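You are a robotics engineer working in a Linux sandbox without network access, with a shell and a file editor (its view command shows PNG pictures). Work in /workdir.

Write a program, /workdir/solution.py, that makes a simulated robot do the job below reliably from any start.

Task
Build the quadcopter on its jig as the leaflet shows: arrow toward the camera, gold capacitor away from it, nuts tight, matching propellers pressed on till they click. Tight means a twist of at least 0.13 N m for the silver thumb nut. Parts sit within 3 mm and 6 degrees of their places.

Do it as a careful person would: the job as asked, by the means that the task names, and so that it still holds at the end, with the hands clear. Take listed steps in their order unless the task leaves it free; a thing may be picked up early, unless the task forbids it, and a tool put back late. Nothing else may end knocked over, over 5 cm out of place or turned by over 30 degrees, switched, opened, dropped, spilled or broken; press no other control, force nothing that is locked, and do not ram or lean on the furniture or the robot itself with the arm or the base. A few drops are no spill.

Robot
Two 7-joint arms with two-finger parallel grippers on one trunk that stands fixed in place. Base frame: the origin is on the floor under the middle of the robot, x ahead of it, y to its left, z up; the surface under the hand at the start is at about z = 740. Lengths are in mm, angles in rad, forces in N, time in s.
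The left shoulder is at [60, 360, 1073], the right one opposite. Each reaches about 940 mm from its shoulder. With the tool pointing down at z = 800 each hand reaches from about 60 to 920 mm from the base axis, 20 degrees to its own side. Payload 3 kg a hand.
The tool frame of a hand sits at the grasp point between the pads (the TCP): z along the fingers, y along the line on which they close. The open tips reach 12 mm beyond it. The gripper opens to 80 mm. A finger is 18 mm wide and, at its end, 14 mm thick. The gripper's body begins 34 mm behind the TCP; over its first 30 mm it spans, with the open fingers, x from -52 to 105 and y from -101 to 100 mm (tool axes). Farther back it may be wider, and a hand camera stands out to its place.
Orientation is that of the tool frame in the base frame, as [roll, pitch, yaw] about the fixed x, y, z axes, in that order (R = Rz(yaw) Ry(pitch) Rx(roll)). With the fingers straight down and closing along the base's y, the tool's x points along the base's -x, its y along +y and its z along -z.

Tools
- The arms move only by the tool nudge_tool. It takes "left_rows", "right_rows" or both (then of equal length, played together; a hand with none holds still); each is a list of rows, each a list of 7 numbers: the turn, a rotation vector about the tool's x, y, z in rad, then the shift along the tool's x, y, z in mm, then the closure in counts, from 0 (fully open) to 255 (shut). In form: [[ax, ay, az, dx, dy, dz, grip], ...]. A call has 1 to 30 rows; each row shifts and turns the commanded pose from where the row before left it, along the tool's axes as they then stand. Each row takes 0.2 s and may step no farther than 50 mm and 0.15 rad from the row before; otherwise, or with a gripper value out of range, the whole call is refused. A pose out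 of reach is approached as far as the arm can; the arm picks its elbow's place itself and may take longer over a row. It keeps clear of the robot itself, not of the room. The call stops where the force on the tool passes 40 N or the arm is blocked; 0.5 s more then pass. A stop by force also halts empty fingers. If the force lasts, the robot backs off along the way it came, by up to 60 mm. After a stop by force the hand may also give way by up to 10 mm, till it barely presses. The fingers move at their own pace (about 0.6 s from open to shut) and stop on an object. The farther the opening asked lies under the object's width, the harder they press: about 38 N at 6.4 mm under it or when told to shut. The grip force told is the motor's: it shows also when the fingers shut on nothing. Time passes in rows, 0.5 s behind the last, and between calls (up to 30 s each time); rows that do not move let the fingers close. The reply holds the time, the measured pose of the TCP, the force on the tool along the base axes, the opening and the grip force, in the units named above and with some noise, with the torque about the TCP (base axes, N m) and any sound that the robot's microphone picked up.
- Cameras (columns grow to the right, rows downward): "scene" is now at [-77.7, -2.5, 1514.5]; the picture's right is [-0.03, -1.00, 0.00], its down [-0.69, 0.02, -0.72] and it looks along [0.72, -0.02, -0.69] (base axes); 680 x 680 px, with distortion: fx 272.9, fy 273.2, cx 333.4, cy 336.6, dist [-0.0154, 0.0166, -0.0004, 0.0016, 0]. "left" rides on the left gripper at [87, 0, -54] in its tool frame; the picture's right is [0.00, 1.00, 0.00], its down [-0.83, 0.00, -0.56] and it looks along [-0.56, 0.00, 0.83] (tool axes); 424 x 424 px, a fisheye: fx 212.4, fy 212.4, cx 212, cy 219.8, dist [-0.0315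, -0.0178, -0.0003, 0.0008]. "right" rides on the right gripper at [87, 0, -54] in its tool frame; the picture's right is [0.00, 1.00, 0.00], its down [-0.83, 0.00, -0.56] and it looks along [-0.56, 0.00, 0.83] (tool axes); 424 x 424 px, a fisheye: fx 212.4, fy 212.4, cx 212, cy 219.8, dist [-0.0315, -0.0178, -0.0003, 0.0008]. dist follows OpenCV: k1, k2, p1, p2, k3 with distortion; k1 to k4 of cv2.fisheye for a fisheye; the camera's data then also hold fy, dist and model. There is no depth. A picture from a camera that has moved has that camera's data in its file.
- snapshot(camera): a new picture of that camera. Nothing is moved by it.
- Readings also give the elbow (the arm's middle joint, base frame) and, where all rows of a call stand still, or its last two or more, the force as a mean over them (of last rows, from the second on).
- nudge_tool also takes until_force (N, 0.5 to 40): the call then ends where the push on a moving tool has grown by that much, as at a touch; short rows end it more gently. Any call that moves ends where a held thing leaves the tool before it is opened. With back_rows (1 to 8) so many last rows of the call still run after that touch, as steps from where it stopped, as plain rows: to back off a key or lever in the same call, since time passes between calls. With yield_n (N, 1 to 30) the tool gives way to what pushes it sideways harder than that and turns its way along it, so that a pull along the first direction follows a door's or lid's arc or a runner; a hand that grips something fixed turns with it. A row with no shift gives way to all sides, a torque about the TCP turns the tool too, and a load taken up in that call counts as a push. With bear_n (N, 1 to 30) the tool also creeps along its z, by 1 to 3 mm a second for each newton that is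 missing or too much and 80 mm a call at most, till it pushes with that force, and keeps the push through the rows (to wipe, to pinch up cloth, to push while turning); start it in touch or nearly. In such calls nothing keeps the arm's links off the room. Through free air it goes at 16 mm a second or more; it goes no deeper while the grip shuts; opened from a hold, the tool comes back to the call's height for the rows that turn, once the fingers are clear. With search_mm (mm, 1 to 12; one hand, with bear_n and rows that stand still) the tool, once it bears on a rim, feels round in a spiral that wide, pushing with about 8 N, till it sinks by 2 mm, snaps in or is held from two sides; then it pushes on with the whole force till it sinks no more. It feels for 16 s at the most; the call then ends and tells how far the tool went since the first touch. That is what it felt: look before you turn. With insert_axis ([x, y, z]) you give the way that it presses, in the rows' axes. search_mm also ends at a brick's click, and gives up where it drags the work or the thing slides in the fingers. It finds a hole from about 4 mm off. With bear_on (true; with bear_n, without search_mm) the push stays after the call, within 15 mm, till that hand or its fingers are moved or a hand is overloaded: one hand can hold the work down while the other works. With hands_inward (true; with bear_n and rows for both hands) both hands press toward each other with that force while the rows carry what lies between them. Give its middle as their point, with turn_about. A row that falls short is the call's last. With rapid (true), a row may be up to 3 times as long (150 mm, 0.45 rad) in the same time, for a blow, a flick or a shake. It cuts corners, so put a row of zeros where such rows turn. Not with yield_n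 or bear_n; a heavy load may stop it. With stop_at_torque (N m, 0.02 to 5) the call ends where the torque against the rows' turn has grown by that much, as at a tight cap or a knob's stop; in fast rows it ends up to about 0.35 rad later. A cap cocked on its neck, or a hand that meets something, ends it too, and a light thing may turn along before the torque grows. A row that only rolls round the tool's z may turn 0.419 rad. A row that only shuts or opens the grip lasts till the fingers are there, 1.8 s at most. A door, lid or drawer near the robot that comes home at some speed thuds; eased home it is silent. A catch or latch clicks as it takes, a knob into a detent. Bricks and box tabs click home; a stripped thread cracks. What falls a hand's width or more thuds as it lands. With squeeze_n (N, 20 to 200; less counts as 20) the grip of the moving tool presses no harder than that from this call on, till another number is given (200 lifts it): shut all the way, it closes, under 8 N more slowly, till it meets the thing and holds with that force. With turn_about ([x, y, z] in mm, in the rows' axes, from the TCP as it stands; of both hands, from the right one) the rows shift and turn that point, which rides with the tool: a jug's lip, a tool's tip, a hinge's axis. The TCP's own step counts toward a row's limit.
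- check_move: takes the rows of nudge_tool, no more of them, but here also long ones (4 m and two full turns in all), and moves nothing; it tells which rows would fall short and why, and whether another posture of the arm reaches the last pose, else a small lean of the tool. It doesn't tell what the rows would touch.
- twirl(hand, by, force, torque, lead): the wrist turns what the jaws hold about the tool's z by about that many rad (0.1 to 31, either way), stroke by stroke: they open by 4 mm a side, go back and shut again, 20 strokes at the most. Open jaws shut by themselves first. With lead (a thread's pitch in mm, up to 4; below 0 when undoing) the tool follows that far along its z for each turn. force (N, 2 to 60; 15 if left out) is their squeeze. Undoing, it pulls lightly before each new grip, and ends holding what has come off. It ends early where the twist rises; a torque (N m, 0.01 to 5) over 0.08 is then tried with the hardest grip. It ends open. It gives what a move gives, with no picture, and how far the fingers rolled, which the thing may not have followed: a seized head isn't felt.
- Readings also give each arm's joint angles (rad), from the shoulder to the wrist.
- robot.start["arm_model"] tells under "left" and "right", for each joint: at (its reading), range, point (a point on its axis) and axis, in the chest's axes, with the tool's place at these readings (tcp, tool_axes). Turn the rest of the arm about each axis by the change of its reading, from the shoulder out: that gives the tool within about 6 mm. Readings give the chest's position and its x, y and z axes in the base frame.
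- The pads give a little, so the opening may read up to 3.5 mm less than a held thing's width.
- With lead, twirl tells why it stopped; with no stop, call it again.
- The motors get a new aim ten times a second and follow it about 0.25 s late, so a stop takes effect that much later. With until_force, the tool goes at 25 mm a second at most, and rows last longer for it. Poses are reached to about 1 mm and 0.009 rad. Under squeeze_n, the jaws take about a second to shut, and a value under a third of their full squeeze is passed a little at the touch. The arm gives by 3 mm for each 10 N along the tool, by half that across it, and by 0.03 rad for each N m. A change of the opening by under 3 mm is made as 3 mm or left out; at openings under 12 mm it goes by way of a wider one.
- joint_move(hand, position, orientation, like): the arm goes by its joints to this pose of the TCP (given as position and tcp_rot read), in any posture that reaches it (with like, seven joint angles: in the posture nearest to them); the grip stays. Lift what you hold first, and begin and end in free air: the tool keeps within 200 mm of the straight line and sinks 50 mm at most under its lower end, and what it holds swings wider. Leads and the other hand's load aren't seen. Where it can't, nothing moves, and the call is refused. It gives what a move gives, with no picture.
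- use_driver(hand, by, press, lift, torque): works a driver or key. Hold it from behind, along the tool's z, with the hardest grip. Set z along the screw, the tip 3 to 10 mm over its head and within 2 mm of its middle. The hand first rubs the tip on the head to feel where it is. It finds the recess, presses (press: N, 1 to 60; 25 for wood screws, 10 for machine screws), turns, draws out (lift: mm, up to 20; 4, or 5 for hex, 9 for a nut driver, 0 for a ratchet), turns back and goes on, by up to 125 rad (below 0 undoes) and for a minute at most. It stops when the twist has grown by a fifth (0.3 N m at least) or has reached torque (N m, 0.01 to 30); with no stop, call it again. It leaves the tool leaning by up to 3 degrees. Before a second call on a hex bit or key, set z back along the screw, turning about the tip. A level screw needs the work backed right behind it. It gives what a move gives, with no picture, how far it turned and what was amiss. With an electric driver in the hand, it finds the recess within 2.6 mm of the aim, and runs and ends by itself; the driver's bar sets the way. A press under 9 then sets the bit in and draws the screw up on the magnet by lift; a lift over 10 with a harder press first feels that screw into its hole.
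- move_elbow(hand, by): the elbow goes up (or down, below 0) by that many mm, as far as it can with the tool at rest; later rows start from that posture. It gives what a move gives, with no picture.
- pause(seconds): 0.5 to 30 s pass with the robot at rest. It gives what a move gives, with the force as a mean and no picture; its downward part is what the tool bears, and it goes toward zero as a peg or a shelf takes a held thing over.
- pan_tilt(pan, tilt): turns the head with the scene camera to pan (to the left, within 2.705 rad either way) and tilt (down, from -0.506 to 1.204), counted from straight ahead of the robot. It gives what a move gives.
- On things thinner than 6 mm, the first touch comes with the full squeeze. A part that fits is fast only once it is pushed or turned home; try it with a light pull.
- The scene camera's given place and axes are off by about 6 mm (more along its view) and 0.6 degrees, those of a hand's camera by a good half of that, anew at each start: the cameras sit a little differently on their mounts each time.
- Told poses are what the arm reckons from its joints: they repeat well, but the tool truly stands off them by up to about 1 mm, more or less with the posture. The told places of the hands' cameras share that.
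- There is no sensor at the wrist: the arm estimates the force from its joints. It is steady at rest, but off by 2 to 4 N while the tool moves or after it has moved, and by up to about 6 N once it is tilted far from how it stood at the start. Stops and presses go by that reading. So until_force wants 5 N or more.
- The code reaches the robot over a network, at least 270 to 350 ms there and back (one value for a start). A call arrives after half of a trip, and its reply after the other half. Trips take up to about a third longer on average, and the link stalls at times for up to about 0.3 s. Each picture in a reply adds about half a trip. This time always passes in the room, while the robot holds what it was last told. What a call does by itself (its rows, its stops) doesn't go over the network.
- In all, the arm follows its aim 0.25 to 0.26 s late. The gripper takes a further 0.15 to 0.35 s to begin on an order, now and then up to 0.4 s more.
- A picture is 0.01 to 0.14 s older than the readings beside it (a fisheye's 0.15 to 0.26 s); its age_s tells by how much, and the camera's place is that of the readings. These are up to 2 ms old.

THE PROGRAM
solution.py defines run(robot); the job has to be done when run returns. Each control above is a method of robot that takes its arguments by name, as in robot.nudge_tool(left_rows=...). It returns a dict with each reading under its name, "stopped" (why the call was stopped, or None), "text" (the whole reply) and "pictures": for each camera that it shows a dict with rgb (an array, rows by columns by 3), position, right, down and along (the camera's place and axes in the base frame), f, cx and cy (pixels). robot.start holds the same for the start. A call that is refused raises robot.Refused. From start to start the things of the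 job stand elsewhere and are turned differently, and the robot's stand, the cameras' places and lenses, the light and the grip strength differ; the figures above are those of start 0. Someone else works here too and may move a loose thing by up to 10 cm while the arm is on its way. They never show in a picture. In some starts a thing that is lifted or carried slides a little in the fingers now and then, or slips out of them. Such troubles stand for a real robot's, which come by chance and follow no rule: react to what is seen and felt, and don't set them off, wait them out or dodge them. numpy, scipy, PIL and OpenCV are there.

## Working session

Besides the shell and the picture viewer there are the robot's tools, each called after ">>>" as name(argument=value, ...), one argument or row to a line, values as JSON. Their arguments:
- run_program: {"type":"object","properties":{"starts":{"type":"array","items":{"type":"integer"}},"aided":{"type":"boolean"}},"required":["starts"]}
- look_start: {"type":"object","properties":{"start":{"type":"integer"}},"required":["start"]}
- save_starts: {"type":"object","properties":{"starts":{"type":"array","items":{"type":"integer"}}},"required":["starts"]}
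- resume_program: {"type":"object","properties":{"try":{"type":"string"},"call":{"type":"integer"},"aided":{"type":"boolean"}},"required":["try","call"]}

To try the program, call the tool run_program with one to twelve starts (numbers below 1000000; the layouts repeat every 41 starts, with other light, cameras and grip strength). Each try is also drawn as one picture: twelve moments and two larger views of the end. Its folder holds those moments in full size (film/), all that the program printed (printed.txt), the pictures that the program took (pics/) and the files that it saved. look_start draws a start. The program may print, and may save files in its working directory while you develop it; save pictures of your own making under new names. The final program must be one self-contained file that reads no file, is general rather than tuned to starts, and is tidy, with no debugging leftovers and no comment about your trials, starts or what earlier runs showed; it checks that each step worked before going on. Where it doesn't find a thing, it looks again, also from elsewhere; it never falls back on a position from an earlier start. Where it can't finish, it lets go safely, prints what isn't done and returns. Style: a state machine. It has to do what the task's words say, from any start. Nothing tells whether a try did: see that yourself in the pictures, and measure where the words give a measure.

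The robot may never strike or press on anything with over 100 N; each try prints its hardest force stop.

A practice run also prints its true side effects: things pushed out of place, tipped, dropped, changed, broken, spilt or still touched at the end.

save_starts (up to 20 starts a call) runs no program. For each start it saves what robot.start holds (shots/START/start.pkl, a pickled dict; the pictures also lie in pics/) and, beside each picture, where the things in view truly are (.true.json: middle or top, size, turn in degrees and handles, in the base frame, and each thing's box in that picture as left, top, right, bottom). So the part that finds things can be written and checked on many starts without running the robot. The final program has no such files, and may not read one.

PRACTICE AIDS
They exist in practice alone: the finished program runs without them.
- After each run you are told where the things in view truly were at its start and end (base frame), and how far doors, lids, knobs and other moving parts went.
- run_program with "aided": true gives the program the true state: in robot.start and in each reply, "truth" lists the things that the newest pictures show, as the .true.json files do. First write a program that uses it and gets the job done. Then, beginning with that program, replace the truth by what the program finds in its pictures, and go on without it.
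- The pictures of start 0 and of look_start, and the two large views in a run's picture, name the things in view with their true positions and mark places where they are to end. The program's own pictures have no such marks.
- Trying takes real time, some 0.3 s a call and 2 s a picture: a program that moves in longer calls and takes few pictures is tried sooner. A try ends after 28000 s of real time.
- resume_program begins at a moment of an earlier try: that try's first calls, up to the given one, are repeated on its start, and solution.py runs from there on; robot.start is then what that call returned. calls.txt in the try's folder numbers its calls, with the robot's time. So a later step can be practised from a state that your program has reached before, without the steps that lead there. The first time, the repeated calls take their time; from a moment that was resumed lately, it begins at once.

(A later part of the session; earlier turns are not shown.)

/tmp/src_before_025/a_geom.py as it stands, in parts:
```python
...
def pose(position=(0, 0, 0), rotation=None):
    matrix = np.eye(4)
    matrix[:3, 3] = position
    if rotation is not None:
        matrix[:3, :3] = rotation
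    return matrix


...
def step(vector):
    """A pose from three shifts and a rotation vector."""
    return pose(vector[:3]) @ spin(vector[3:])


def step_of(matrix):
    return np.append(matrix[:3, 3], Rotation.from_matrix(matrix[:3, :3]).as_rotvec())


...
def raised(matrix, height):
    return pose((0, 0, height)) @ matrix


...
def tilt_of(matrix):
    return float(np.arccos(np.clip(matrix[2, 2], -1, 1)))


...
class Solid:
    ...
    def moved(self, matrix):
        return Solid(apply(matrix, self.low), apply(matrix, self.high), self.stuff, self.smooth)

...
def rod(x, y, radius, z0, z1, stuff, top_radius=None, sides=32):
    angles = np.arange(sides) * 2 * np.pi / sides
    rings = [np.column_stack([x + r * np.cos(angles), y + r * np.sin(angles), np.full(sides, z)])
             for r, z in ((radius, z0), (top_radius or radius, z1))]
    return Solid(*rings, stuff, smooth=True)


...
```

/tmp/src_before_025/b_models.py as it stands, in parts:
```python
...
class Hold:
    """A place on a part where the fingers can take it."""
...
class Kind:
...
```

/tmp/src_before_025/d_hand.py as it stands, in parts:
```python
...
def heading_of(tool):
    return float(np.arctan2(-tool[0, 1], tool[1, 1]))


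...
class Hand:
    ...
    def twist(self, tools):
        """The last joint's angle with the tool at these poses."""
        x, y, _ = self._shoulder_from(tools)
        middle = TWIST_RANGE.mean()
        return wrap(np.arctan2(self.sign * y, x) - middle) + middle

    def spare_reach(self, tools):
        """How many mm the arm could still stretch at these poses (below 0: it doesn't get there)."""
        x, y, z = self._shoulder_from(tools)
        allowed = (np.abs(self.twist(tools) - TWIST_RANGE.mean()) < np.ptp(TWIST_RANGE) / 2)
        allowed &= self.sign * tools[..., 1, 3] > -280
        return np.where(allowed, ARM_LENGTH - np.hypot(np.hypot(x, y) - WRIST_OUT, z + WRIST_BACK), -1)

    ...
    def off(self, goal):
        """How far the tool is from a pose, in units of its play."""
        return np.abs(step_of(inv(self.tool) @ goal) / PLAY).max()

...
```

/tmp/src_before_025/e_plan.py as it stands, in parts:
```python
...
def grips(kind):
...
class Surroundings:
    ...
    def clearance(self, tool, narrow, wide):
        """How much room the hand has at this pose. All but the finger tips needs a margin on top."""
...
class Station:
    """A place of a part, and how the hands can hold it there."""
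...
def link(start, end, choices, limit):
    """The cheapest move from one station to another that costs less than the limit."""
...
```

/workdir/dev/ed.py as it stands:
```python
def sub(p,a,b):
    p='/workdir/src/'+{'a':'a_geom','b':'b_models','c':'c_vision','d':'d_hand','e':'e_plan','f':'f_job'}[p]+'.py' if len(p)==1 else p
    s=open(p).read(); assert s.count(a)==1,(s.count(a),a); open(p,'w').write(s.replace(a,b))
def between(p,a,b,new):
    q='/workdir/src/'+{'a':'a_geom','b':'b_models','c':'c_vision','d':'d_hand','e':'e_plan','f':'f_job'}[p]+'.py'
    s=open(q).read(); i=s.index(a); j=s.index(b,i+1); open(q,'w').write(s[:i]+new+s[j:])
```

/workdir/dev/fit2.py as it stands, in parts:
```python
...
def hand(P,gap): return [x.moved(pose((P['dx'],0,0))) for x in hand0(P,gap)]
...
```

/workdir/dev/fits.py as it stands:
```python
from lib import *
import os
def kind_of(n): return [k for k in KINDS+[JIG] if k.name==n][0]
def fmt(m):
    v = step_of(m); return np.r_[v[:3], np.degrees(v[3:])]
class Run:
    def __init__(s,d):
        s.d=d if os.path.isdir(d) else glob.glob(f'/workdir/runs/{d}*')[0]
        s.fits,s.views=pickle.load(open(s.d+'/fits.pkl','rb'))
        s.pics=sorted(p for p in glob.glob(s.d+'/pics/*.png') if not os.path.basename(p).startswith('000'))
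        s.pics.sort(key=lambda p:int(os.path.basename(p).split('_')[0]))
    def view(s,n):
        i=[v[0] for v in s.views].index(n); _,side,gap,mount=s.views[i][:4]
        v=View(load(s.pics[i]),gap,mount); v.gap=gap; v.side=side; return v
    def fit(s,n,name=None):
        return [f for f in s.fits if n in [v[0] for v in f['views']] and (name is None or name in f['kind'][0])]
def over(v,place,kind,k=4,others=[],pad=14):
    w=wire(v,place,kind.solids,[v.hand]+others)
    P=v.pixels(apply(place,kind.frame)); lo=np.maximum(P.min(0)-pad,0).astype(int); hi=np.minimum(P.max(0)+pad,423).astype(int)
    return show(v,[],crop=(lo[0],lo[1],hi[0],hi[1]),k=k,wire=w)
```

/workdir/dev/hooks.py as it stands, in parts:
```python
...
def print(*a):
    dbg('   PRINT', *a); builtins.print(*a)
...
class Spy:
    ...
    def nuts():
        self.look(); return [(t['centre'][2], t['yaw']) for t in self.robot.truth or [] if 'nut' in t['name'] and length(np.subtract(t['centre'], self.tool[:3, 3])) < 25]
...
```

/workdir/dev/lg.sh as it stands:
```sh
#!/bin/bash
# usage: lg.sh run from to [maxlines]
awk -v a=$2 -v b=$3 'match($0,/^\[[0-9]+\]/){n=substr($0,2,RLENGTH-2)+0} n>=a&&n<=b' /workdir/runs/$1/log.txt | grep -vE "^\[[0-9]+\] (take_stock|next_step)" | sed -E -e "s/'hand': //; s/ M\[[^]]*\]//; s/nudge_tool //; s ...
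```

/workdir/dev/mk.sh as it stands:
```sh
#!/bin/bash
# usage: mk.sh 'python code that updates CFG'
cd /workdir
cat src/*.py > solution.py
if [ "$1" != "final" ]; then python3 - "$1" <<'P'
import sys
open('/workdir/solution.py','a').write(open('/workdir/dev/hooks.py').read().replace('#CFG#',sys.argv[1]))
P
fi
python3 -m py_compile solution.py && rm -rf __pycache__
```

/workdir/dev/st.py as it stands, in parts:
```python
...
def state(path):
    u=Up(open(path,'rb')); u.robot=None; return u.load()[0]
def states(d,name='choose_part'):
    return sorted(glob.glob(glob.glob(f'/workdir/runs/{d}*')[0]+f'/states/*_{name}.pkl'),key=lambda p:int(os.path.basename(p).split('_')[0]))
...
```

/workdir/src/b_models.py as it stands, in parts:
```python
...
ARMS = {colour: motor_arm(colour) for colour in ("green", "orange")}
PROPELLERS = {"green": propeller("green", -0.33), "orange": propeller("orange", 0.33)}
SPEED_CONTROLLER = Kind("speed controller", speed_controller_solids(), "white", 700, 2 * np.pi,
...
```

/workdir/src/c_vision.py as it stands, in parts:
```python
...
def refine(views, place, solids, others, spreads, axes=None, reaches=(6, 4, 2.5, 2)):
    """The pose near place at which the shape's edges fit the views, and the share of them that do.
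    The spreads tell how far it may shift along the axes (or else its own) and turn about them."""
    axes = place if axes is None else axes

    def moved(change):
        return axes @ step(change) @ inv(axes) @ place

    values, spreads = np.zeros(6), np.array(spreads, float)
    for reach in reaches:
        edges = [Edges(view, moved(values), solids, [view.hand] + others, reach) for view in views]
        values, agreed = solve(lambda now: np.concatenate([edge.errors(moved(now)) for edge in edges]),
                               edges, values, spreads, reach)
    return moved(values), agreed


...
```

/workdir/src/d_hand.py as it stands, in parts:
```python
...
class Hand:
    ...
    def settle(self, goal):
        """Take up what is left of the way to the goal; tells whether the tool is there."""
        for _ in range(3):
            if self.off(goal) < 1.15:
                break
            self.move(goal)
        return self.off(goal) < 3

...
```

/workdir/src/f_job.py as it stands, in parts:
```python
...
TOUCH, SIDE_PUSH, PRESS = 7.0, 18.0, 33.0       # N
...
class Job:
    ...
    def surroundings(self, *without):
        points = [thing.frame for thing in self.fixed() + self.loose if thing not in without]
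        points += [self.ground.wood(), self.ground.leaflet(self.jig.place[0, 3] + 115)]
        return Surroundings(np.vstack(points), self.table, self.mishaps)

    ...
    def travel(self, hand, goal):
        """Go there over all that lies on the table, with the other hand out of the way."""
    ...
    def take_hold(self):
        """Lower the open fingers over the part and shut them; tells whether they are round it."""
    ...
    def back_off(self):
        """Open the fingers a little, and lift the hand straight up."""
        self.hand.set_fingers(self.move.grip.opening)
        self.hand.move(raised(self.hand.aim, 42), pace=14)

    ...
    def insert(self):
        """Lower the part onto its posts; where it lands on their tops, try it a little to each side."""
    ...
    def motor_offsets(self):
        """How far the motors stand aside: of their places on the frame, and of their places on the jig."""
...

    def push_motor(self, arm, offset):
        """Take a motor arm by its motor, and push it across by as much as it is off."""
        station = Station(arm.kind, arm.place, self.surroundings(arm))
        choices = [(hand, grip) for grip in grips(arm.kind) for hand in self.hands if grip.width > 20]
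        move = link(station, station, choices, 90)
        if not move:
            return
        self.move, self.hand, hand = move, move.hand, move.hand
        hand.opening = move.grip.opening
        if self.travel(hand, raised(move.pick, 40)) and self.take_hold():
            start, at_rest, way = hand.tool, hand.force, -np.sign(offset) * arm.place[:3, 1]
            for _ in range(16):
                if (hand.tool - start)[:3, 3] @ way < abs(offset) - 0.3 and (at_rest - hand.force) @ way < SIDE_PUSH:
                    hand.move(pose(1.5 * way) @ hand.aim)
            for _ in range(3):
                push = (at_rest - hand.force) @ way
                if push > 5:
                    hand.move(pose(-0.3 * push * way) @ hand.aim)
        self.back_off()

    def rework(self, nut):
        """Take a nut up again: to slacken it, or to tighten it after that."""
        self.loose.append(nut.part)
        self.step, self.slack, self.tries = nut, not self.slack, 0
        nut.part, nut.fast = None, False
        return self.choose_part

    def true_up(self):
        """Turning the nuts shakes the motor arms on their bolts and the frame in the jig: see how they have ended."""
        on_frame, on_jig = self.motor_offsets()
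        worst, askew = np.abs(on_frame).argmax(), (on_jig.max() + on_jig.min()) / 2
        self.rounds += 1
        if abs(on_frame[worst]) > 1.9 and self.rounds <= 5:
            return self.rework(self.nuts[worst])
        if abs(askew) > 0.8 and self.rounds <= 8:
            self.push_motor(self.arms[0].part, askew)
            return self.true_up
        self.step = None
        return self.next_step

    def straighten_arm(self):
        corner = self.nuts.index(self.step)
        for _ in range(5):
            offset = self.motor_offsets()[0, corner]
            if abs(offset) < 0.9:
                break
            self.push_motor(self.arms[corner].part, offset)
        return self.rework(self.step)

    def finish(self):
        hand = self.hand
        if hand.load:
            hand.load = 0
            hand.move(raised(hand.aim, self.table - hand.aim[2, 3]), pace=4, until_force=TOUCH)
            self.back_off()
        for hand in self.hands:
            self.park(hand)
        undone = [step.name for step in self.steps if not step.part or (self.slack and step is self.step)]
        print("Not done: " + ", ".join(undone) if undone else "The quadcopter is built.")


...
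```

```bash
cd /workdir && grep -n "^\[.*choose_part.*propeller" runs/027_start62/log.txt | head -20; W=200 dev/lg.sh 027_start62 1040 1200 90
```

```text
1010:[921] choose_part far right propeller (2661s cpu 120)
1021:[940] choose_part far right propeller (2687s cpu 126)
1056:[978] choose_part far right propeller (2759s cpu 128)
1059:[978] choose_part near right propeller (2759s cpu 128)
1124:[1035] choose_part near right propeller (2847s cpu 144)
1127:[1035] choose_part near left propeller (2847s cpu 144)
1202:[1145] choose_part near left propeller (3056s cpu 145)
1277:[1252] choose_part near left propeller (3250s cpu 146)
1352:[1367] choose_part near left propeller (3454s cpu 148)
1427:[1474] choose_part near left propeller (3672s cpu 150)
[1040] grasp near left propeller
 #1042 {uf: 7.0} -> p[906.9, 364.8, 771.9] F[1.3, 0.3, 0.5] g29.6/0.1 {}
 #1043 {uf: 7.0} -> p[907.2, 365.4, 757.2] F[0.7, -0.4, 1.6] g29.6/0.0 {}
 held [0.12 0.02 0.23 0.07 0.03 0.09] gap 16.0
[1047] carry near left propeller
[1051] align near left propeller
 refine ['orange propeller'] [1057] d [-0.13 -0.33 -0.74 0.1 -0.9 -0.33] at [661.95 87.94 799.07 -46.22] tilt 1 agreed 0.72
 refine ['orange propeller'] [1057] d [-0.31 -0.15 -1.38 -0.12 -0.25 -0.1 ] at [661.95 88.19 798.44 -46. ] tilt 0 agreed 0.87
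 refine ['orange propeller'] [1057] d [-0.58 -0.19 1.64 -0.2 -0.07 -0.13] at [661.73 88.36 798.45 -46.02] tilt 0 agreed 0.86
 refine ['orange propeller'] [1057] d [ 0.09 0.14 -1.44 -0.08 4.6 0.16] at [662.44 88.1 792.37 -45.7 ] tilt 5 agreed 0.60
 refine ['orange motor arm'] [1053, 1055, 1057] d [-0.09 0.11 0.08 0. 0. -0.44] at [662.29 87.93 762.32 133.5 ] tilt 6 agreed 0.28
 part vs seat [-0.26 -0.04 13.22 0.03 -0.08 -0.01] held [ 0.98 -0.1 1.39 0.22 -0.22 0.15]
[1058] insert near left propeller
 #1059 {uf: 7.0} -> p[660.6, 89.8, 813.9] F[0.0, -1.4, 1.2] g16.0/35.0 {'stopped': 'r8 changed '
 #1060 {uf: 7.0} -> p[660.6, 89.8, 813.9] F[-0.4, -1.6, 1.0] g16.0/34.8 {'stopped': 'r4 changed '
 #1061 {uf: 7.0} -> p[660.6, 89.7, 813.9] F[0.9, -1.3, -0.6] g16.0/35.5 {'stopped': 'r4 changed '
 #1064 {uf: 7.0} -> p[660.2, 90.4, 813.9] F[1.1, -1.1, 0.6] g16.0/34.8 {'stopped': 'r7 changed '
 #1065 {uf: 7.0} -> p[660.5, 90.4, 813.9] F[1.1, -1.1, 0.5] g16.0/34.6 {'stopped': 'r5 changed '
 #1066 {uf: 7.0} -> p[660.6, 90.4, 813.9] F[0.7, -0.5, 0.8] g16.0/34.9 {'stopped': 'r4 changed '
 #1070 {uf: 7.0} -> p[661.8, 89.4, 814.0] F[1.3, -0.5, -0.5] g16.0/34.4 {'stopped': 'r8 changed '
 #1071 {uf: 7.0} -> p[662.0, 89.2, 814.0] F[1.2, -1.1, -0.2] g16.0/35.3 {'stopped': 'r4 changed '
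 #1072 {uf: 7.0} -> p[661.6, 89.3, 814.0] F[0.6, -0.7, -0.8] g16.0/35.0 {'stopped': 'r4 changed '
 #1075 {uf: 7.0} -> p[661.9, 91.0, 814.1] F[1.0, -0.1, 0.6] g16.0/34.7 {'stopped': 'r7 changed '
 #1076 {uf: 7.0} -> p[661.9, 90.9, 814.1] F[1.5, -1.5, 0.1] g16.0/35.4 {'stopped': 'r4 changed '
 #1077 {uf: 7.0} -> p[661.6, 90.8, 814.1] F[1.8, -1.5, -0.6] g16.0/35.1 {'stopped': 'r4 changed '
 #1080 {uf: 7.0} -> p[659.6, 88.9, 814.0] F[1.3, -0.2, 0.6] g16.0/35.2 {'stopped': 'r7 changed '
 #1081 {uf: 7.0} -> p[659.7, 88.8, 814.0] F[1.3, 0.0, -0.3] g16.0/34.9 {'stopped': 'r4 changed '
 #1082 {uf: 7.0} -> p[659.6, 88.8, 814.0] F[0.8, 0.0, -0.4] g16.0/34.9 {'stopped': 'r4 changed '
 #1086 {uf: 7.0} -> p[659.3, 91.8, 814.0] F[1.0, 0.1, 0.2] g16.0/34.7 {'stopped': 'r7 changed '
 #1087 {uf: 7.0} -> p[659.5, 91.6, 814.0] F[0.9, -0.8, -0.1] g16.0/35.4 {'stopped': 'r4 changed '
 #1088 {uf: 7.0} -> p[659.6, 91.6, 814.0] F[0.9, -1.2, 0.3] g16.0/35.4 {'stopped': 'r4 changed '
 #1093 {uf: 7.0} -> p[662.3, 88.5, 814.0] F[2.0, -0.9, -0.5] g16.0/35.0 {'stopped': 'r8 changed '
 #1094 {uf: 7.0} -> p[662.4, 88.3, 814.0] F[1.2, -0.8, -0.9] g16.0/35.5 {'stopped': 'r4 changed '
 #1095 {uf: 7.0} -> p[662.5, 88.3, 814.0] F[0.9, -1.1, -0.1] g16.0/35.1 {'stopped': 'r4 changed '
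 PRINT near left propeller: the part doesn't go down on its posts
 part vs seat [ 2.5 -0.09 14.42 -0.07 -0.08 -0.05] held [ 0.98 -0.1 1.39 0.22 -0.22 0.15]
[1096] align near left propeller
 refine ['orange propeller'] [1102] d [-0.03 0.08 0.01 -0.04 0.13 0.02] at [663.66 86.15 800.44 -45.96] tilt 0 agreed 0.84
 refine ['orange propeller'] [1102] d [-0.13 0.06 0.02 -0.08 0.2 0.02] at [663.58 86.21 800.45 -45.96] tilt 0 agreed 0.84
 refine ['orange propeller'] [1102] d [-0.4 0.02 3.03 -0.14 0.38 0. ] at [663.36 86.39 800.46 -45.97] tilt 0 agreed 0.86
 refine ['orange propeller'] [1102] d [-0.09 0.31 -0.3 -0.04 5.51 0.36] at [663.79 86.36 794.13 -45.59] tilt 5 agreed 0.61
 refine ['orange motor arm'] [1098, 1100, 1102] d [-0.23 -0.56 0.14 0. -0. 0.01] at [662.86 88.29 762.38 133.95] tilt 6 agreed 0.16
 part vs seat [ 0.13 0.3 14.03 -0.12 0.05 0.02] held [ 0.96 -0.01 1.38 0.25 -0.09 0.11]
[1103] insert near left propeller
 #1104 {uf: 7.0} -> p[661.3, 89.1, 813.8] F[0.0, -1.4, 0.4] g16.0/34.4 {'stopped': 'r7 changed '
 #1105 {uf: 7.0} -> p[661.6, 89.4, 813.8] F[1.2, -1.1, 0.2] g16.0/35.4 {'stopped': 'r5 changed '
 #1106 {uf: 7.0} -> p[661.5, 89.3, 813.8] F[1.7, -0.7, -0.3] g16.0/35.1 {'stopped': 'r5 changed '
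 #1109 {uf: 7.0} -> p[660.2, 91.5, 813.9] F[0.8, -0.1, 0.0] g16.0/34.8 {'stopped': 'r8 changed '
 #1110 {uf: 7.0} -> p[660.1, 91.5, 813.9] F[1.3, -0.5, 1.1] g16.0/34.7 {'stopped': 'r4 changed '
 #1111 {uf: 7.0} -> p[660.2, 91.4, 813.9] F[1.7, -0.6, 0.7] g16.0/34.9 {'stopped': 'r4 changed '
 #1116 {uf: 7.0} -> p[662.0, 88.6, 814.0] F[1.2, 0.0, -0.8] g16.0/34.8 {'stopped': 'r9 changed '
 #1117 {uf: 7.0} -> p[662.1, 88.5, 814.0] F[1.0, -0.6, -0.3] g16.0/35.4 {'stopped': 'r4 changed '
 #1118 {uf: 7.0} -> p[662.0, 88.4, 814.0] F[0.9, 1.0, 0.8] g16.0/34.9 {'stopped': 'r4 changed '
 #1121 {uf: 7.0} -> p[662.0, 90.3, 814.0] F[1.7, 0.1, 0.3] g16.0/35.3 {'stopped': 'r8 changed '
 #1122 {uf: 7.0} -> p[661.3, 90.8, 814.0] F[1.2, -0.3, 0.5] g16.0/34.9 {'stopped': 'r3 changed '
 #1123 {uf: 7.0} -> p[661.5, 90.6, 814.0] F[1.0, -0.2, 0.3] g16.0/35.0 {'stopped': 'r4 changed '
 #1127 {uf: 7.0} -> p[660.1, 88.6, 814.1] F[0.3, -1.1, 0.2] g16.0/35.0 {'stopped': 'r8 changed '
 #1128 {uf: 7.0} -> p[660.2, 88.5, 814.1] F[0.3, -1.2, -0.3] g16.0/35.2 {'stopped': 'r4 changed '
 #1129 {uf: 7.0} -> p[660.3, 88.6, 814.1] F[0.3, -0.1, 0.4] g16.0/35.1 {'stopped': 'r4 changed '
 #1132 {uf: 7.0} -> p[659.5, 91.9, 814.0] F[1.6, -0.8, 0.2] g16.0/35.9 {'stopped': 'r8 changed '
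 #1133 {uf: 7.0} -> p[659.5, 91.8, 814.0] F[0.8, -0.7, 1.1] g16.0/35.5 {'stopped': 'r4 changed '
 #1134 {uf: 7.0} -> p[659.7, 91.7, 814.0] F[1.6, -1.0, 0.2] g16.0/34.7 {'stopped': 'r4 changed '
 #1138 {uf: 7.0} -> p[663.2, 88.1, 814.1] F[0.5, -1.9, 0.2] g16.0/34.6 {'stopped': 'r7 changed '
 #1139 {uf: 7.0} -> p[662.7, 88.0, 814.1] F[1.4, -1.4, -0.2] g16.0/34.8 {'stopped': 'r4 changed '
 #1140 {uf: 7.0} -> p[663.0, 87.8, 814.1] F[1.3, -2.0, -0.9] g16.0/35.4 {'stopped': 'r4 changed '
 PRINT near left propeller: the part doesn't go down on its posts
 part vs seat [ 2.4 -0.35 14.51 0.15 0.28 0.01] held [ 0.96 -0.01 1.38 0.25 -0.09 0.11]
[1141] set_aside near left propeller
[1141] set_down near left propeller
 #1143 {uf: 7.0} -> p[588.3, 82.3, 759.3] F[0.4, -0.5, 0.7] g16.0/34.5 {}
[1145] choose_part near left propeller
 plan left grip [ -0. 0. -15. 0. 0. 0.] open 13 cost 1.4 twist -17 spare 196
[1145] measure_part near left propeller
 refine ['orange propeller'] [1148, 1150] d [-0.23 0.21 -0.46 -0. -0. 0.36] at [589.52 80.1 739.28 -44.84] tilt 0 agreed 0.99
[1150] grasp near left propeller
 #1152 {uf: 7.0} -> p[589.0, 79.8, 769.2] F[0.4, -1.3, 0.5] g30.0/0.0 {}
 #1153 {uf: 7.0} -> p[589.4, 79.8, 754.7] F[1.5, -0.8, 0.6] g30.0/0.0 {}
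 held [ 0.06 0.02 -0.51 0.09 0.11 0.05] gap 16.2
[1155] carry near left propeller
[1156] align near left propeller
 refine ['orange propeller'] [1162] d [-0.28 -0.11 -0.53 -0.3 0.07 -0.18] at [662.14 87.68 799.73 -45.97] tilt 0 agreed 0.85
 refine ['orange propeller'] [1162] d [-0.28 -0.17 -1.08 -0.34 -0.09 -0.25] at [662.1 87.64 799.18 -46.04] tilt 1 agreed 0.94
 refine ['orange propeller'] [1162] d [-0.24 -0.18 1.81 -0.33 -0.16 -0.26] at [662.11 87.62 799.07 -46.05] tilt 1 agreed 0.93
 refine ['orange propeller'] [1162] d [-0.15 -0.19 4.68 -0.3 -0.24 -0.27] at [662.16 87.56 798.94 -46.07] tilt 1 agreed 0.93
 refine ['orange motor arm'] [1158, 1160, 1162] d [-0.03 0.97 0.01 -0. -0. -0.23] at [661.62 87.37 762.24 133.71] tilt 6 agreed 0.26
 part vs seat [ 0.1 -0.13 13.47 -0.31 -0.17 0.01] held [ 0.32 -0.01 0.02 0.39 0.18 0.23]
[1163] insert near left propeller
 #1164 {uf: 7.0} -> p[662.8, 87.5, 810.9] F[1.1, -1.8, 0.6] g16.2/35.1 {'stopped': 'r7 changed '
 #1165 {uf: 7.0} -> p[663.1, 87.5, 810.9] F[1.0, -1.7, -0.1] g16.2/34.8 {'stopped': 'r4 changed '
 #1166 {uf: 7.0} -> p[663.3, 87.5, 810.9] F[0.9, -1.4, 1.5] g16.2/35.1 {'stopped': 'r4 changed '
```

```bash
cd /workdir && grep -n -B12 -A3 "didn't get over" runs/027_start75/log.txt | cut -c1-330; echo; grep -n -B4 "didn't get over" runs/027_start79/log.txt | cut -c1-330; grep -n "plan" runs/027_start79/log.txt | tail -12
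```

```text
389-[347] choose_part near left sleeve (512s cpu 70)
390-[347] next_step near left sleeve (512s cpu 70)
391-[347] take_stock top plate (512s cpu 70)
392-[347] choose_part top plate (512s cpu 70)
393-   plan right grip [  1.66   0.   -18.41   0.   -12.     0.  ] open 13 cost 4.1  twist -6 spare 28
394-[347] measure_part top plate (512s cpu 70)
395-   refine ['top plate'] [350, 352] d [ 0.79 -1.42  0.04  0.    0.   -1.65] at [ 871.34 -369.84  757.29    4.92] tilt 0 agreed 0.97
396-[352] grasp top plate (516s cpu 70)
397-   #354 t720.8 nudge_tool {'until_force': 7.0} -> p[869.0, -370.0, 789.8] F[-0.3, 2.6, 0.7] M[-0.06, -0.01, 0.05] g37.2/0.0 {}
398-   #355 t723.0 nudge_tool {'until_force': 7.0} -> p[869.2, -369.9, 775.6] F[-0.9, 1.9, 0.4] M[-0.01, -0.16, 0.04] g37.2/0.1 {}
399-   held [-0.61 -0.01 -0.08 -0.   -0.08  0.15] gap 22.0
400-[357] carry top plate (520s cpu 70)
401:   PRINT top plate: the hand didn't get over the seat
402-[361] set_aside top plate (528s cpu 70)
403-[361] set_down top plate (528s cpu 70)
404-   #363 t742.2 nudge_tool {'until_force': 7.0} -> p[748.8, -122.2, 763.4] F[0.7, 3.4, 0.8] M[-0.17, 0.03, 0.07] g20.8/28.6 {'stopped': 'stopped in row 6 (right hand): the force on the tool changed', 'stopped in row 6 (right hand)': 'the force on the tool changed by as much as was asked; the c'}

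1009-   #1036 t2879.2 nudge_tool {'until_force': 7.0} -> p[588.7, 41.9, 756.3] F[1.3, 0.3, 0.0] M[-0.04, -0.01, -0.08] g30.4/0.0 {}
1010-   held [ 0.19 -0.02  0.26 -0.09  0.01  0.04] gap 15.8
1011-[1039] carry far right propeller (2792s cpu 136)
1012-   #1040 t2888.3 nudge_tool {} -> p[830.9, -88.8, 846.0] F[1.5, 0.6, -0.4] M[-0.09, 0.01, -0.04] g15.5/39.6 {'right hand out of reach, approached as far as the arm can': 'row 19 (row 19: the arm is stretched; short by 8.0 mm and 0.0 rad)'}
1013:   PRINT far right propeller: the hand didn't get over the seat
--
1024-   #1055 t2926.9 nudge_tool {'until_force': 7.0} -> p[770.7, -140.4, 756.4] F[2.5, 0.1, -0.4] M[-0.12, 0.16, 0.03] g29.7/0.1 {}
1025-   held [-0.41 -0.03  0.04 -0.11  0.1   0.29] gap 15.8
1026-[1060] carry far right propeller (2821s cpu 140)
1027-   #1062 t2942.2 nudge_tool {} -> p[830.9, -89.9, 846.2] F[2.1, 1.4, -1.5] M[-0.09, 0.16, -0.07] g15.8/40.3 {'right hand out of reach, approached as far as the arm can': 'row 4 (row 4: the arm is stretched; short by 8.0 mm and 0.0 rad)'}
1028:   PRINT far right propeller: the hand didn't get over the seat
--
1039-   #1077 t2977.6 nudge_tool {'until_force': 7.0} -> p[771.1, -140.2, 757.2] F[0.4, 0.9, -0.9] M[-0.02, 0.02, -0.07] g29.7/0.0 {}
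1040-   held [-0.09  0.02 -0.37  0.08  0.08  0.08] gap 15.8
1041-[1079] carry far right propeller (2849s cpu 145)
1042-   #1080 t2983.4 nudge_tool {} -> p[819.5, -104.9, 845.7] F[1.6, 1.6, -2.6] M[-0.08, 0.09, -0.16] g15.5/40.2 {'right hand out of reach, approached as far as the arm can': 'row 7 (row 7: the arm is stretched; short by 4.0 mm and 0.0 rad)'}
1043:   PRINT far right propeller: the hand didn't get over the seat
--
1060-   #1099 t3033.4 nudge_tool {'until_force': 7.0} -> p[768.5, -139.3, 755.5] F[1.1, 0.0, -1.4] M[-0.15, 0.05, -0.06] g29.7/0.0 {}
1061-   held [-0.16 -0.03 -0.45 -0.09 -0.09 -0.01] gap 15.8
1062-[1101] carry far right propeller (2882s cpu 155)
1063-   #1102 t3043.6 nudge_tool {} -> p[819.7, -95.5, 845.3] F[1.6, 0.3, -1.4] M[-0.09, 0.13, -0.04] g15.5/39.8 {'right hand out of reach, approached as far as the arm can': 'row 29 (row 29: the arm is stretched; short by 21.0 mm and 0.0 rad)'}
1064:   PRINT far right propeller: the hand didn't get over the seat
887:   plan left grip [ -0.    0.  -17.5   0.    0.    0. ] open 13 cost 6.3  twist 9 spare 12
952:   plan left grip [ -0.    0.  -17.5   0.    0.    0. ] open 13 cost 6.4  twist 9 spare 13
993:   plan left grip [  3.51   0.   -17.73   0.   -26.     0.  ] open 13 cost 37.7 ASIDE [587.52  42.48 758.06] twist 7 spare 14
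1004:   plan right grip [  0.52  -0.21 -15.6   -0.77  -3.95 -21.99] open 13 cost 20.3  twist 62 spare 139
1019:   plan right grip [ -0.52   0.21 -15.6    0.77   3.95 -21.99] open 13 cost 21.9  twist 39 spare 44
1034:   plan right grip [ -1.54  -0.62 -16.61  -2.3   11.85  21.92] open 13 cost 25.5  twist 79 spare 49
1049:   plan right grip [  1.03   0.42 -16.14   1.54  -7.9   21.96] open 13 cost 26.4  twist -143 spare 32
1055:   plan right grip [  1.03   0.42 -16.14   1.54  -7.9   21.96] open 13 cost 25.4  twist 51 spare 72
1070:   plan right grip [ -0.    -2.87 -23.93 -16.48 -16.48 -88.9 ] open 13 cost 27.5  twist -83 spare 71
1136:   plan left grip [  1.03   0.42 -16.14   1.54  -7.9   21.96] open 13 cost 6.6  twist -38 spare 25
1187:   plan left grip [  1.11   0.   -16.14   0.    -8.     0.  ] open 13 cost 4.5  twist -1 spare 22
1238:   plan left grip [  2.66   1.07 -17.43   4.03 -20.74  21.75] open 13 cost 14.1  twist -64 spare 43
```

```bash
cd /workdir && export OMP_NUM_THREADS=1 && cat dev/st.py | head -40; ls runs/027_start79/states | sort -n | tail -42 | tr '\n' ' '; grep -n "settle(" src/*.py
```

```text
from fits import *
src=open('/workdir/dev/hooks.py').read()
exec(src[src.index('class Up('):src.index('def save(')])
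def state(path):
    u=Up(open(path,'rb')); u.robot=None; return u.load()[0]
def states(d,name='choose_part'):
    return sorted(glob.glob(glob.glob(f'/workdir/runs/{d}*')[0]+f'/states/*_{name}.pkl'),key=lambda p:int(os.path.basename(p).split('_')[0]))
def gmap(job,extra=()):
    g=job.ground; im=np.dstack([g.shares['wood'],g.shares['paper'],g.shares['table']]); im=cv2.resize((im*200).astype(np.uint8),None,fx=2,fy=2,interpolation=0)
    for pts,col in [(job.obstacles()[::3],(255,255,255))]+list(extra):
        c=((pts[:,:2]-g.points[0,0,:2])/2.5+1).astype(int); ok=(c>=0).all(1)&(c<im.shape[:2]).all(1); c=c[ok&(pts[:,2]>752)] if col==(255,255,255) else c[ok]; im[c[:,0],c[:,1]]=col
    return im[::-1,::-1]
1010_choose_part.pkl 1010_measure_part.pkl 1010_next_step.pkl 1025_choose_part.pkl 1025_measure_part.pkl 1047_choose_part.pkl 1047_measure_part.pkl 1070_choose_part.pkl 1070_measure_part.pkl 1085_choose_part.pkl 1085_measure_part.pkl 1091_choose_part.pkl 1091_measure_part.pkl 1109_choose_part.pkl 1109_measure_part.pkl 1120_align.pkl 1130_insert.pkl 1131_press_home.pkl 1144_inspect.pkl 1145_search.pkl 1157_choose_part.pkl 1157_measure_part.pkl 1171_align.pkl 1180_insert.pkl 1181_press_home.pkl 1190_inspect.pkl 1191_search.pkl 1209_choose_part.pkl 1209_measure_part.pkl 1222_align.pkl 1232_insert.pkl 1233_press_home.pkl 1243_inspect.pkl 1244_search.pkl 1256_choose_part.pkl 1256_measure_part.pkl 1274_align.pkl 1282_insert.pkl 1288_press_home.pkl 1300_inspect.pkl 1301_search.pkl 1313_choose_part.pkl src/d_hand.py:108:    def settle(self, goal):
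src/d_hand.py:126:        return self.move(*way, pace=pace) and self.settle(goal)
src/f_job.py:165:            hand.settle(pick)
src/f_job.py:399:        hand.settle(hover)
src/f_job.py:416:            hand.settle(shifted)
```

```bash
cd /workdir/dev && export OMP_NUM_THREADS=1 && cat > /tmp/t.py <<'P'
import sys; sys.path.insert(0,'/workdir/dev')
from st import *
for n in (1025,1047,1070,1091,1109):
    job=state(f'/workdir/runs/027_start79/states/{n}_measure_part.pkl')
    m=job.move; h=m.hand
    print(n,[round(np.degrees(tilt_of(a.part.place)),1) for a in job.arms], 'put',m.put[:3,3].round(1),'z',m.put[:3,2].round(2),'heading',round(np.degrees(heading_of(m.put))),'twist',round(np.degrees(h.twist(m.put))),'spare',[round(float(h.spare_reach(raised(m.put,z))),1) for z in (0,14,30,46)], h.joints, h.shoulder)
P
python3 /tmp/t.py
```

```text
1025 [np.float64(13.4), np.float64(23.4), np.float64(11.4), np.float64(13.6)] put [837.2 -86.7 802.6] z [ 0.41 -0.09 -0.82] heading -23 twist 51 spare [19.4, 19.7, 19.7, 19.4] [0.098, 0.347, -0.52, 1.873, 0.211, 0.97, -0.517] [  60.  -360.2 1073.2]
1047 [np.float64(13.4), np.float64(23.4), np.float64(11.4), np.float64(13.6)] put [837.2 -86.7 802.6] z [ 0.41 -0.09 -0.82] heading 157 twist -129 spare [19.4, 19.7, 19.7, 19.4] [0.049, 1.038, 0.361, 1.21, -0.321, 1.002, -2.307] [  60.  -360.2 1073.2]
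1070 [np.float64(13.4), np.float64(23.4), np.float64(11.4), np.float64(13.6)] put [838.  -88.5 804. ] z [ 0.27  0.14 -0.87] heading -66 twist 85 spare [11.7, 11.7, 11.4, 10.8] [0.452, 1.016, -0.239, 1.213, 0.295, 0.997, 0.555] [  60.  -360.2 1073.2]
1091 [np.float64(13.4), np.float64(23.4), np.float64(11.4), np.float64(13.6)] put [837.9 -88.  803.5] z [ 0.3   0.07 -0.87] heading 114 twist -93 spare [12.4, 12.4, 12.1, 11.5] [0.12, 1.063, 0.257, 1.114, -0.157, 1.103, -2.423] [  60.  -360.2 1073.2]
1109 [np.float64(13.4), np.float64(23.4), np.float64(11.4), np.float64(13.6)] put [835.  -89.  805.2] z [ 0.44  0.23 -0.79] heading 45 twist -30 spare [18.4, 19.5, 20.5, 21.1] [0.103, 1.073, 0.288, 1.108, -0.19, 1.105, -2.405] [  60.  -360.2 1073.2]
```

```bash
cd /workdir && python3 - <<'P'
import sys; sys.path.insert(0,'/workdir/dev')
from ed import *
sub('c','''    return moved(values), agreed
''','''    return step(step_of(moved(values))), agreed
''')
sub('d','return self.off(goal) < 3','return self.off(goal) < 8')
sub('b','''PROPELLERS = {''','''MOTOR = Kind("motor", [rod(0, 0, 14.06, 0, 23.8, "black")], "black", 620, 0, (Hold(28.1, 12),))
PROPELLERS = {''')
between('f','    def push_motor(self','    def rework(self','''    def push_motor(self, arm, offset):
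        """Take a motor arm by its motor, and push it across by as much as it is off."""
        station = Station(MOTOR, arm.place, self.surroundings(arm))
        move = link(station, station, [(hand, grip) for grip in grips(MOTOR) for hand in self.hands], 90)
        if not move:
            return
        self.move, self.hand, hand = move, move.hand, move.hand
        hand.opening = move.grip.opening
        if self.travel(hand, raised(move.pick, 40)) and self.take_hold():
            start, at_rest, way = hand.tool, hand.force, -np.sign(offset) * arm.place[:3, 1]
            for _ in range(16):
                hand.move(pose(1.5 * way) @ hand.aim)
                push = (at_rest - hand.force) @ way
                if push > SIDE_PUSH or (hand.tool - start)[:3, 3] @ way - 0.06 * push > abs(offset) - 0.3:
                    break
            hand.move(pose(-0.3 * max(push - 3, 0) * way) @ hand.aim)
        self.back_off()

''')
between('f','    def true_up(self','    def straighten_arm(self','''    def true_up(self):
        """Turning the nuts shakes the motor arms on their bolts: slacken the nut of any that has ended crooked."""
        offsets = np.abs(self.motor_offsets()[0])
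        self.rounds += 1
        return self.rework(self.nuts[offsets.argmax()]) if offsets.max() > 2 and self.rounds <= 5 else self.centre_frame

''')
sub('f','''    def finish(self):''','''    def centre_frame(self):
        """The nuts also leave the frame turned as far as the jig lets it."""
        for _ in range(3):
            offsets = self.motor_offsets()[1]
            askew = (offsets.max() + offsets.min()) / 2
            if abs(askew) < 0.8:
                break
            self.push_motor(self.arms[-1].part, askew)
        self.step = None
        return self.next_step

    def finish(self):''')
P
dev/mk.sh ""; cd dev; export OMP_NUM_THREADS=1; cat > /tmp/t.py <<'P'
import sys; sys.path.insert(0,'/workdir/dev')
from st import *
for s in (57,62,65,72,75,79,80,82):
    job=state(states(f'027_start{s}','true_up')[0])
    out=[]
    for a in job.arms:
        station = Station(MOTOR, a.part.place, job.surroundings(a.part))
        m = link(station, station, [(hand, grip) for grip in grips(MOTOR) for hand in job.hands], 90)
        out.append(m and f'{m.hand.side[0]} c{m.cost:.0f} h{np.degrees(heading_of(m.pick)):.0f} l{np.degrees(np.arccos(-m.pick[2,2])):.0f} sp{m.hand.spare_reach(m.pick):.0f} cl{job.surroundings(a.part).clearance(m.pick,28.1,m.grip.opening):.0f}')
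    print(s,out)
P
python3 /tmp/t.py; cd ..; for s in 57 80 82 62; do echo == $s; grep -n -B7 "PRINT.*nut" runs/027_start$s/log.txt | grep -v "^--" | cut -c1-210; done
```

```text
57 ['l c6 h-0 l16 sp27 cl12', 'r c6 h-0 l16 sp26 cl12', 'r c0 h30 lnan sp141 cl12', 'l c0 h-30 l0 sp141 cl12']
62 ['l c6 h-3 l16 sp23 cl10', 'r c6 h0 l16 sp26 cl14', 'r c1 h30 l0 sp140 cl12', 'l c0 h-30 l0 sp141 cl12']
65 ['l c6 h-0 l16 sp26 cl12', 'r c6 h-0 l16 sp26 cl12', 'r c0 h30 l0 sp141 cl12', 'l c0 h-30 l0 sp142 cl12']
72 ['l c6 h1 l16 sp28 cl11', 'r c6 h0 l16 sp25 cl13', 'r c0 h30 l0 sp141 cl12', 'l c1 h-31 l0 sp140 cl12']
75 ['l c6 h-0 l16 sp26 cl12', 'r c6 h-0 l16 sp27 cl12', 'r c0 h30 l0 sp141 cl12', 'l c0 h-30 l0 sp141 cl12']
79 ['l c6 h0 l16 sp27 cl12', 'r c6 h-0 l16 sp26 cl13', 'r c0 h30 l0 sp141 cl12', 'l c0 h-30 l0 sp141 cl12']
80 ['l c6 h-0 l16 sp27 cl13', 'r c6 h0 l16 sp27 cl13', 'r c0 h30 l0 sp141 cl11', 'l c0 h-30 l0 sp142 cl12']
82 ['l c6 h0 l16 sp26 cl12', 'r c6 h-0 l16 sp27 cl13', 'r c0 h30 l0 sp142 cl12', 'l c0 h-30 l0 sp142 cl13']
== 57
513-   refine ['thumb nut'] [447] d [-0.26  0.44 -0.47 -0.1  -0.03  0.02] at [717.6  -31.69 800.8   -0.02] tilt 0 agreed 0.98
514-[447] choose_part near right nut (1351s cpu 62)
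515-[447] next_step near right nut (1351s cpu 62)
516-[447] take_stock near left nut (1351s cpu 62)
517-[447] choose_part near left nut (1351s cpu 62)
518-   plan right grip [ -0.    0.  -17.5   0.    0.    0. ] open 13 cost 1.5  twist 4 spare 255
519-[447] measure_part near left nut (1351s cpu 62)
520:   PRINT near left nut: the part isn't where it was seen
521-[454] take_stock near left nut (1356s cpu 63)
522-[454] choose_part near left nut (1356s cpu 63)
523-   plan left grip [ -0.    0.  -17.5   0.    0.    0. ] open 13 cost 1.0  twist -7 spare 169
524-[454] measure_part near left nut (1356s cpu 63)
525:   PRINT near left nut: the part isn't where it was seen
613-   refine ['thumb nut'] [468, 470, 476] d [0. 0. 0. 0. 0. 0.] at [815.61 333.08 748.07 108.01] tilt 90 agreed 0.00
614-   refine ['thumb nut'] [468, 470, 476] d [0. 0. 0. 0. 0. 0.] at [818.38 337.98 751.08 123.61] tilt 90 agreed 0.00
615-   refine ['thumb nut'] [468, 470, 476] d [ 0.38 -0.14  0.53 -0.02  0.21 -0.  ] at [827.27 340.92 748.82 -70.96] tilt 90 agreed 0.10
616-   refine ['thumb nut'] [468, 470, 476] d [ 0.18 -0.04 -0.28 -0.13 -0.02 -0.  ] at [825.56 346.8  748.55  20.61] tilt 90 agreed 0.15
617-   refine ['thumb nut'] [468, 470, 476] d [ 0.37 -0.11  0.73  0.    0.    0.01] at [817.03 340.11 755.25   0.  ] tilt 180 agreed 0.05
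618-    thumb nut [826.55 373.52 747.23  88.28] tilt 90
619-[478] choose_part near left nut (1431s cpu 114)
620:   PRINT near left nut: there is no way to take the part where it lies
== 80
400-   refine ['thumb nut'] [347] d [ 0.26 -0.02 -2.41 -0.06  0.01  0.01] at [781.88  32.2  799.58  -0.01] tilt 0 agreed 0.98
401-[347] choose_part far left nut (784s cpu 54)
402-[347] next_step far left nut (784s cpu 54)
403-[347] take_stock far right nut (784s cpu 54)
404-[347] choose_part far right nut (784s cpu 54)
405-   plan right grip [  0.56   0.   -18.1    0.    -4.     0.  ] open 13 cost 2.5  twist -5 spare 214
406-[347] measure_part far right nut (784s cpu 54)
407:   PRINT far right nut: the part isn't where it was seen
== 82
494-   refine ['thumb nut'] [428] d [ 0.03 -0.07 -0.75 -0.04  0.08  0.01] at [718.04 -32.88 800.82  -0.07] tilt 0 agreed 1.00
495-[428] choose_part near right nut (1366s cpu 61)
496-[428] next_step near right nut (1366s cpu 61)
497-[428] take_stock near left nut (1366s cpu 61)
498-[428] choose_part near left nut (1366s cpu 61)
499-   plan right grip [ -0.    0.  -17.5   0.    0.    0. ] open 13 cost 1.5  twist -3 spare 200
500-[428] measure_part near left nut (1366s cpu 62)
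501:   PRINT near left nut: the part isn't where it was seen
529-[450] choose_part near left nut (1414s cpu 87)
530-   plan right grip [ -0.    0.  -17.5   0.    0.    0. ] open 13 cost 1.6  twist -5 spare 123
531-[450] measure_part near left nut (1414s cpu 88)
532-   refine ['thumb nut'] [455, 457] d [0.41 0.09 0.11 0.   0.   0.6 ] at [ 734.77 -340.21  746.59   39.32] tilt 0 agreed 1.00
533-[457] grasp near left nut (1424s cpu 88)
534-   #459 t1404.3 nudge_tool {'until_force': 7.0} -> p[734.7, -339.3, 778.5] F[0.4, 0.0, 0.3] M[0.19, 0.12, 0.06] g31.6/0.0 {}
535-   #460 t1406.6 nudge_tool {'until_force': 7.0} -> p[734.9, -339.6, 769.8] F[-0.5, -0.3, 0.2] M[0.22, -0.01, 0.03] g31.6/0.0 {'stopped': 'stopped in row 7 (right hand): the force on the tool changed', 'stop
536:   PRINT near left nut: the fingers didn't get round the part as they should
== 62
452-   refine ['thumb nut'] [390] d [-0.19 -0.08 -0.31  0.1  -0.01  0.02] at [782.35 -32.37 801.81   0.05] tilt 0 agreed 1.00
453-[390] choose_part far right nut (1121s cpu 58)
454-[390] next_step far right nut (1121s cpu 58)
455-[390] take_stock near right nut (1121s cpu 58)
456-[390] choose_part near right nut (1121s cpu 58)
457-   plan right grip [ -0.    0.  -17.5   0.    0.    0. ] open 13 cost 1.1  twist -3 spare 196
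458-[390] measure_part near right nut (1121s cpu 58)
459:   PRINT near right nut: the part isn't where it was seen/tmp/t.py:9: RuntimeWarning: invalid value encountered in arccos
  out.append(m and f'{m.hand.side[0]} c{m.cost:.0f} h{np.degrees(heading_of(m.pick)):.0f} l{np.degrees(np.arccos(-m.pick[2,2])):.0f} sp{m.hand.spare_reach(m.pick):.0f} cl{job.surroundings(a.part).clearance(m.pick,28.1,m.grip.opening):.0f}')
```

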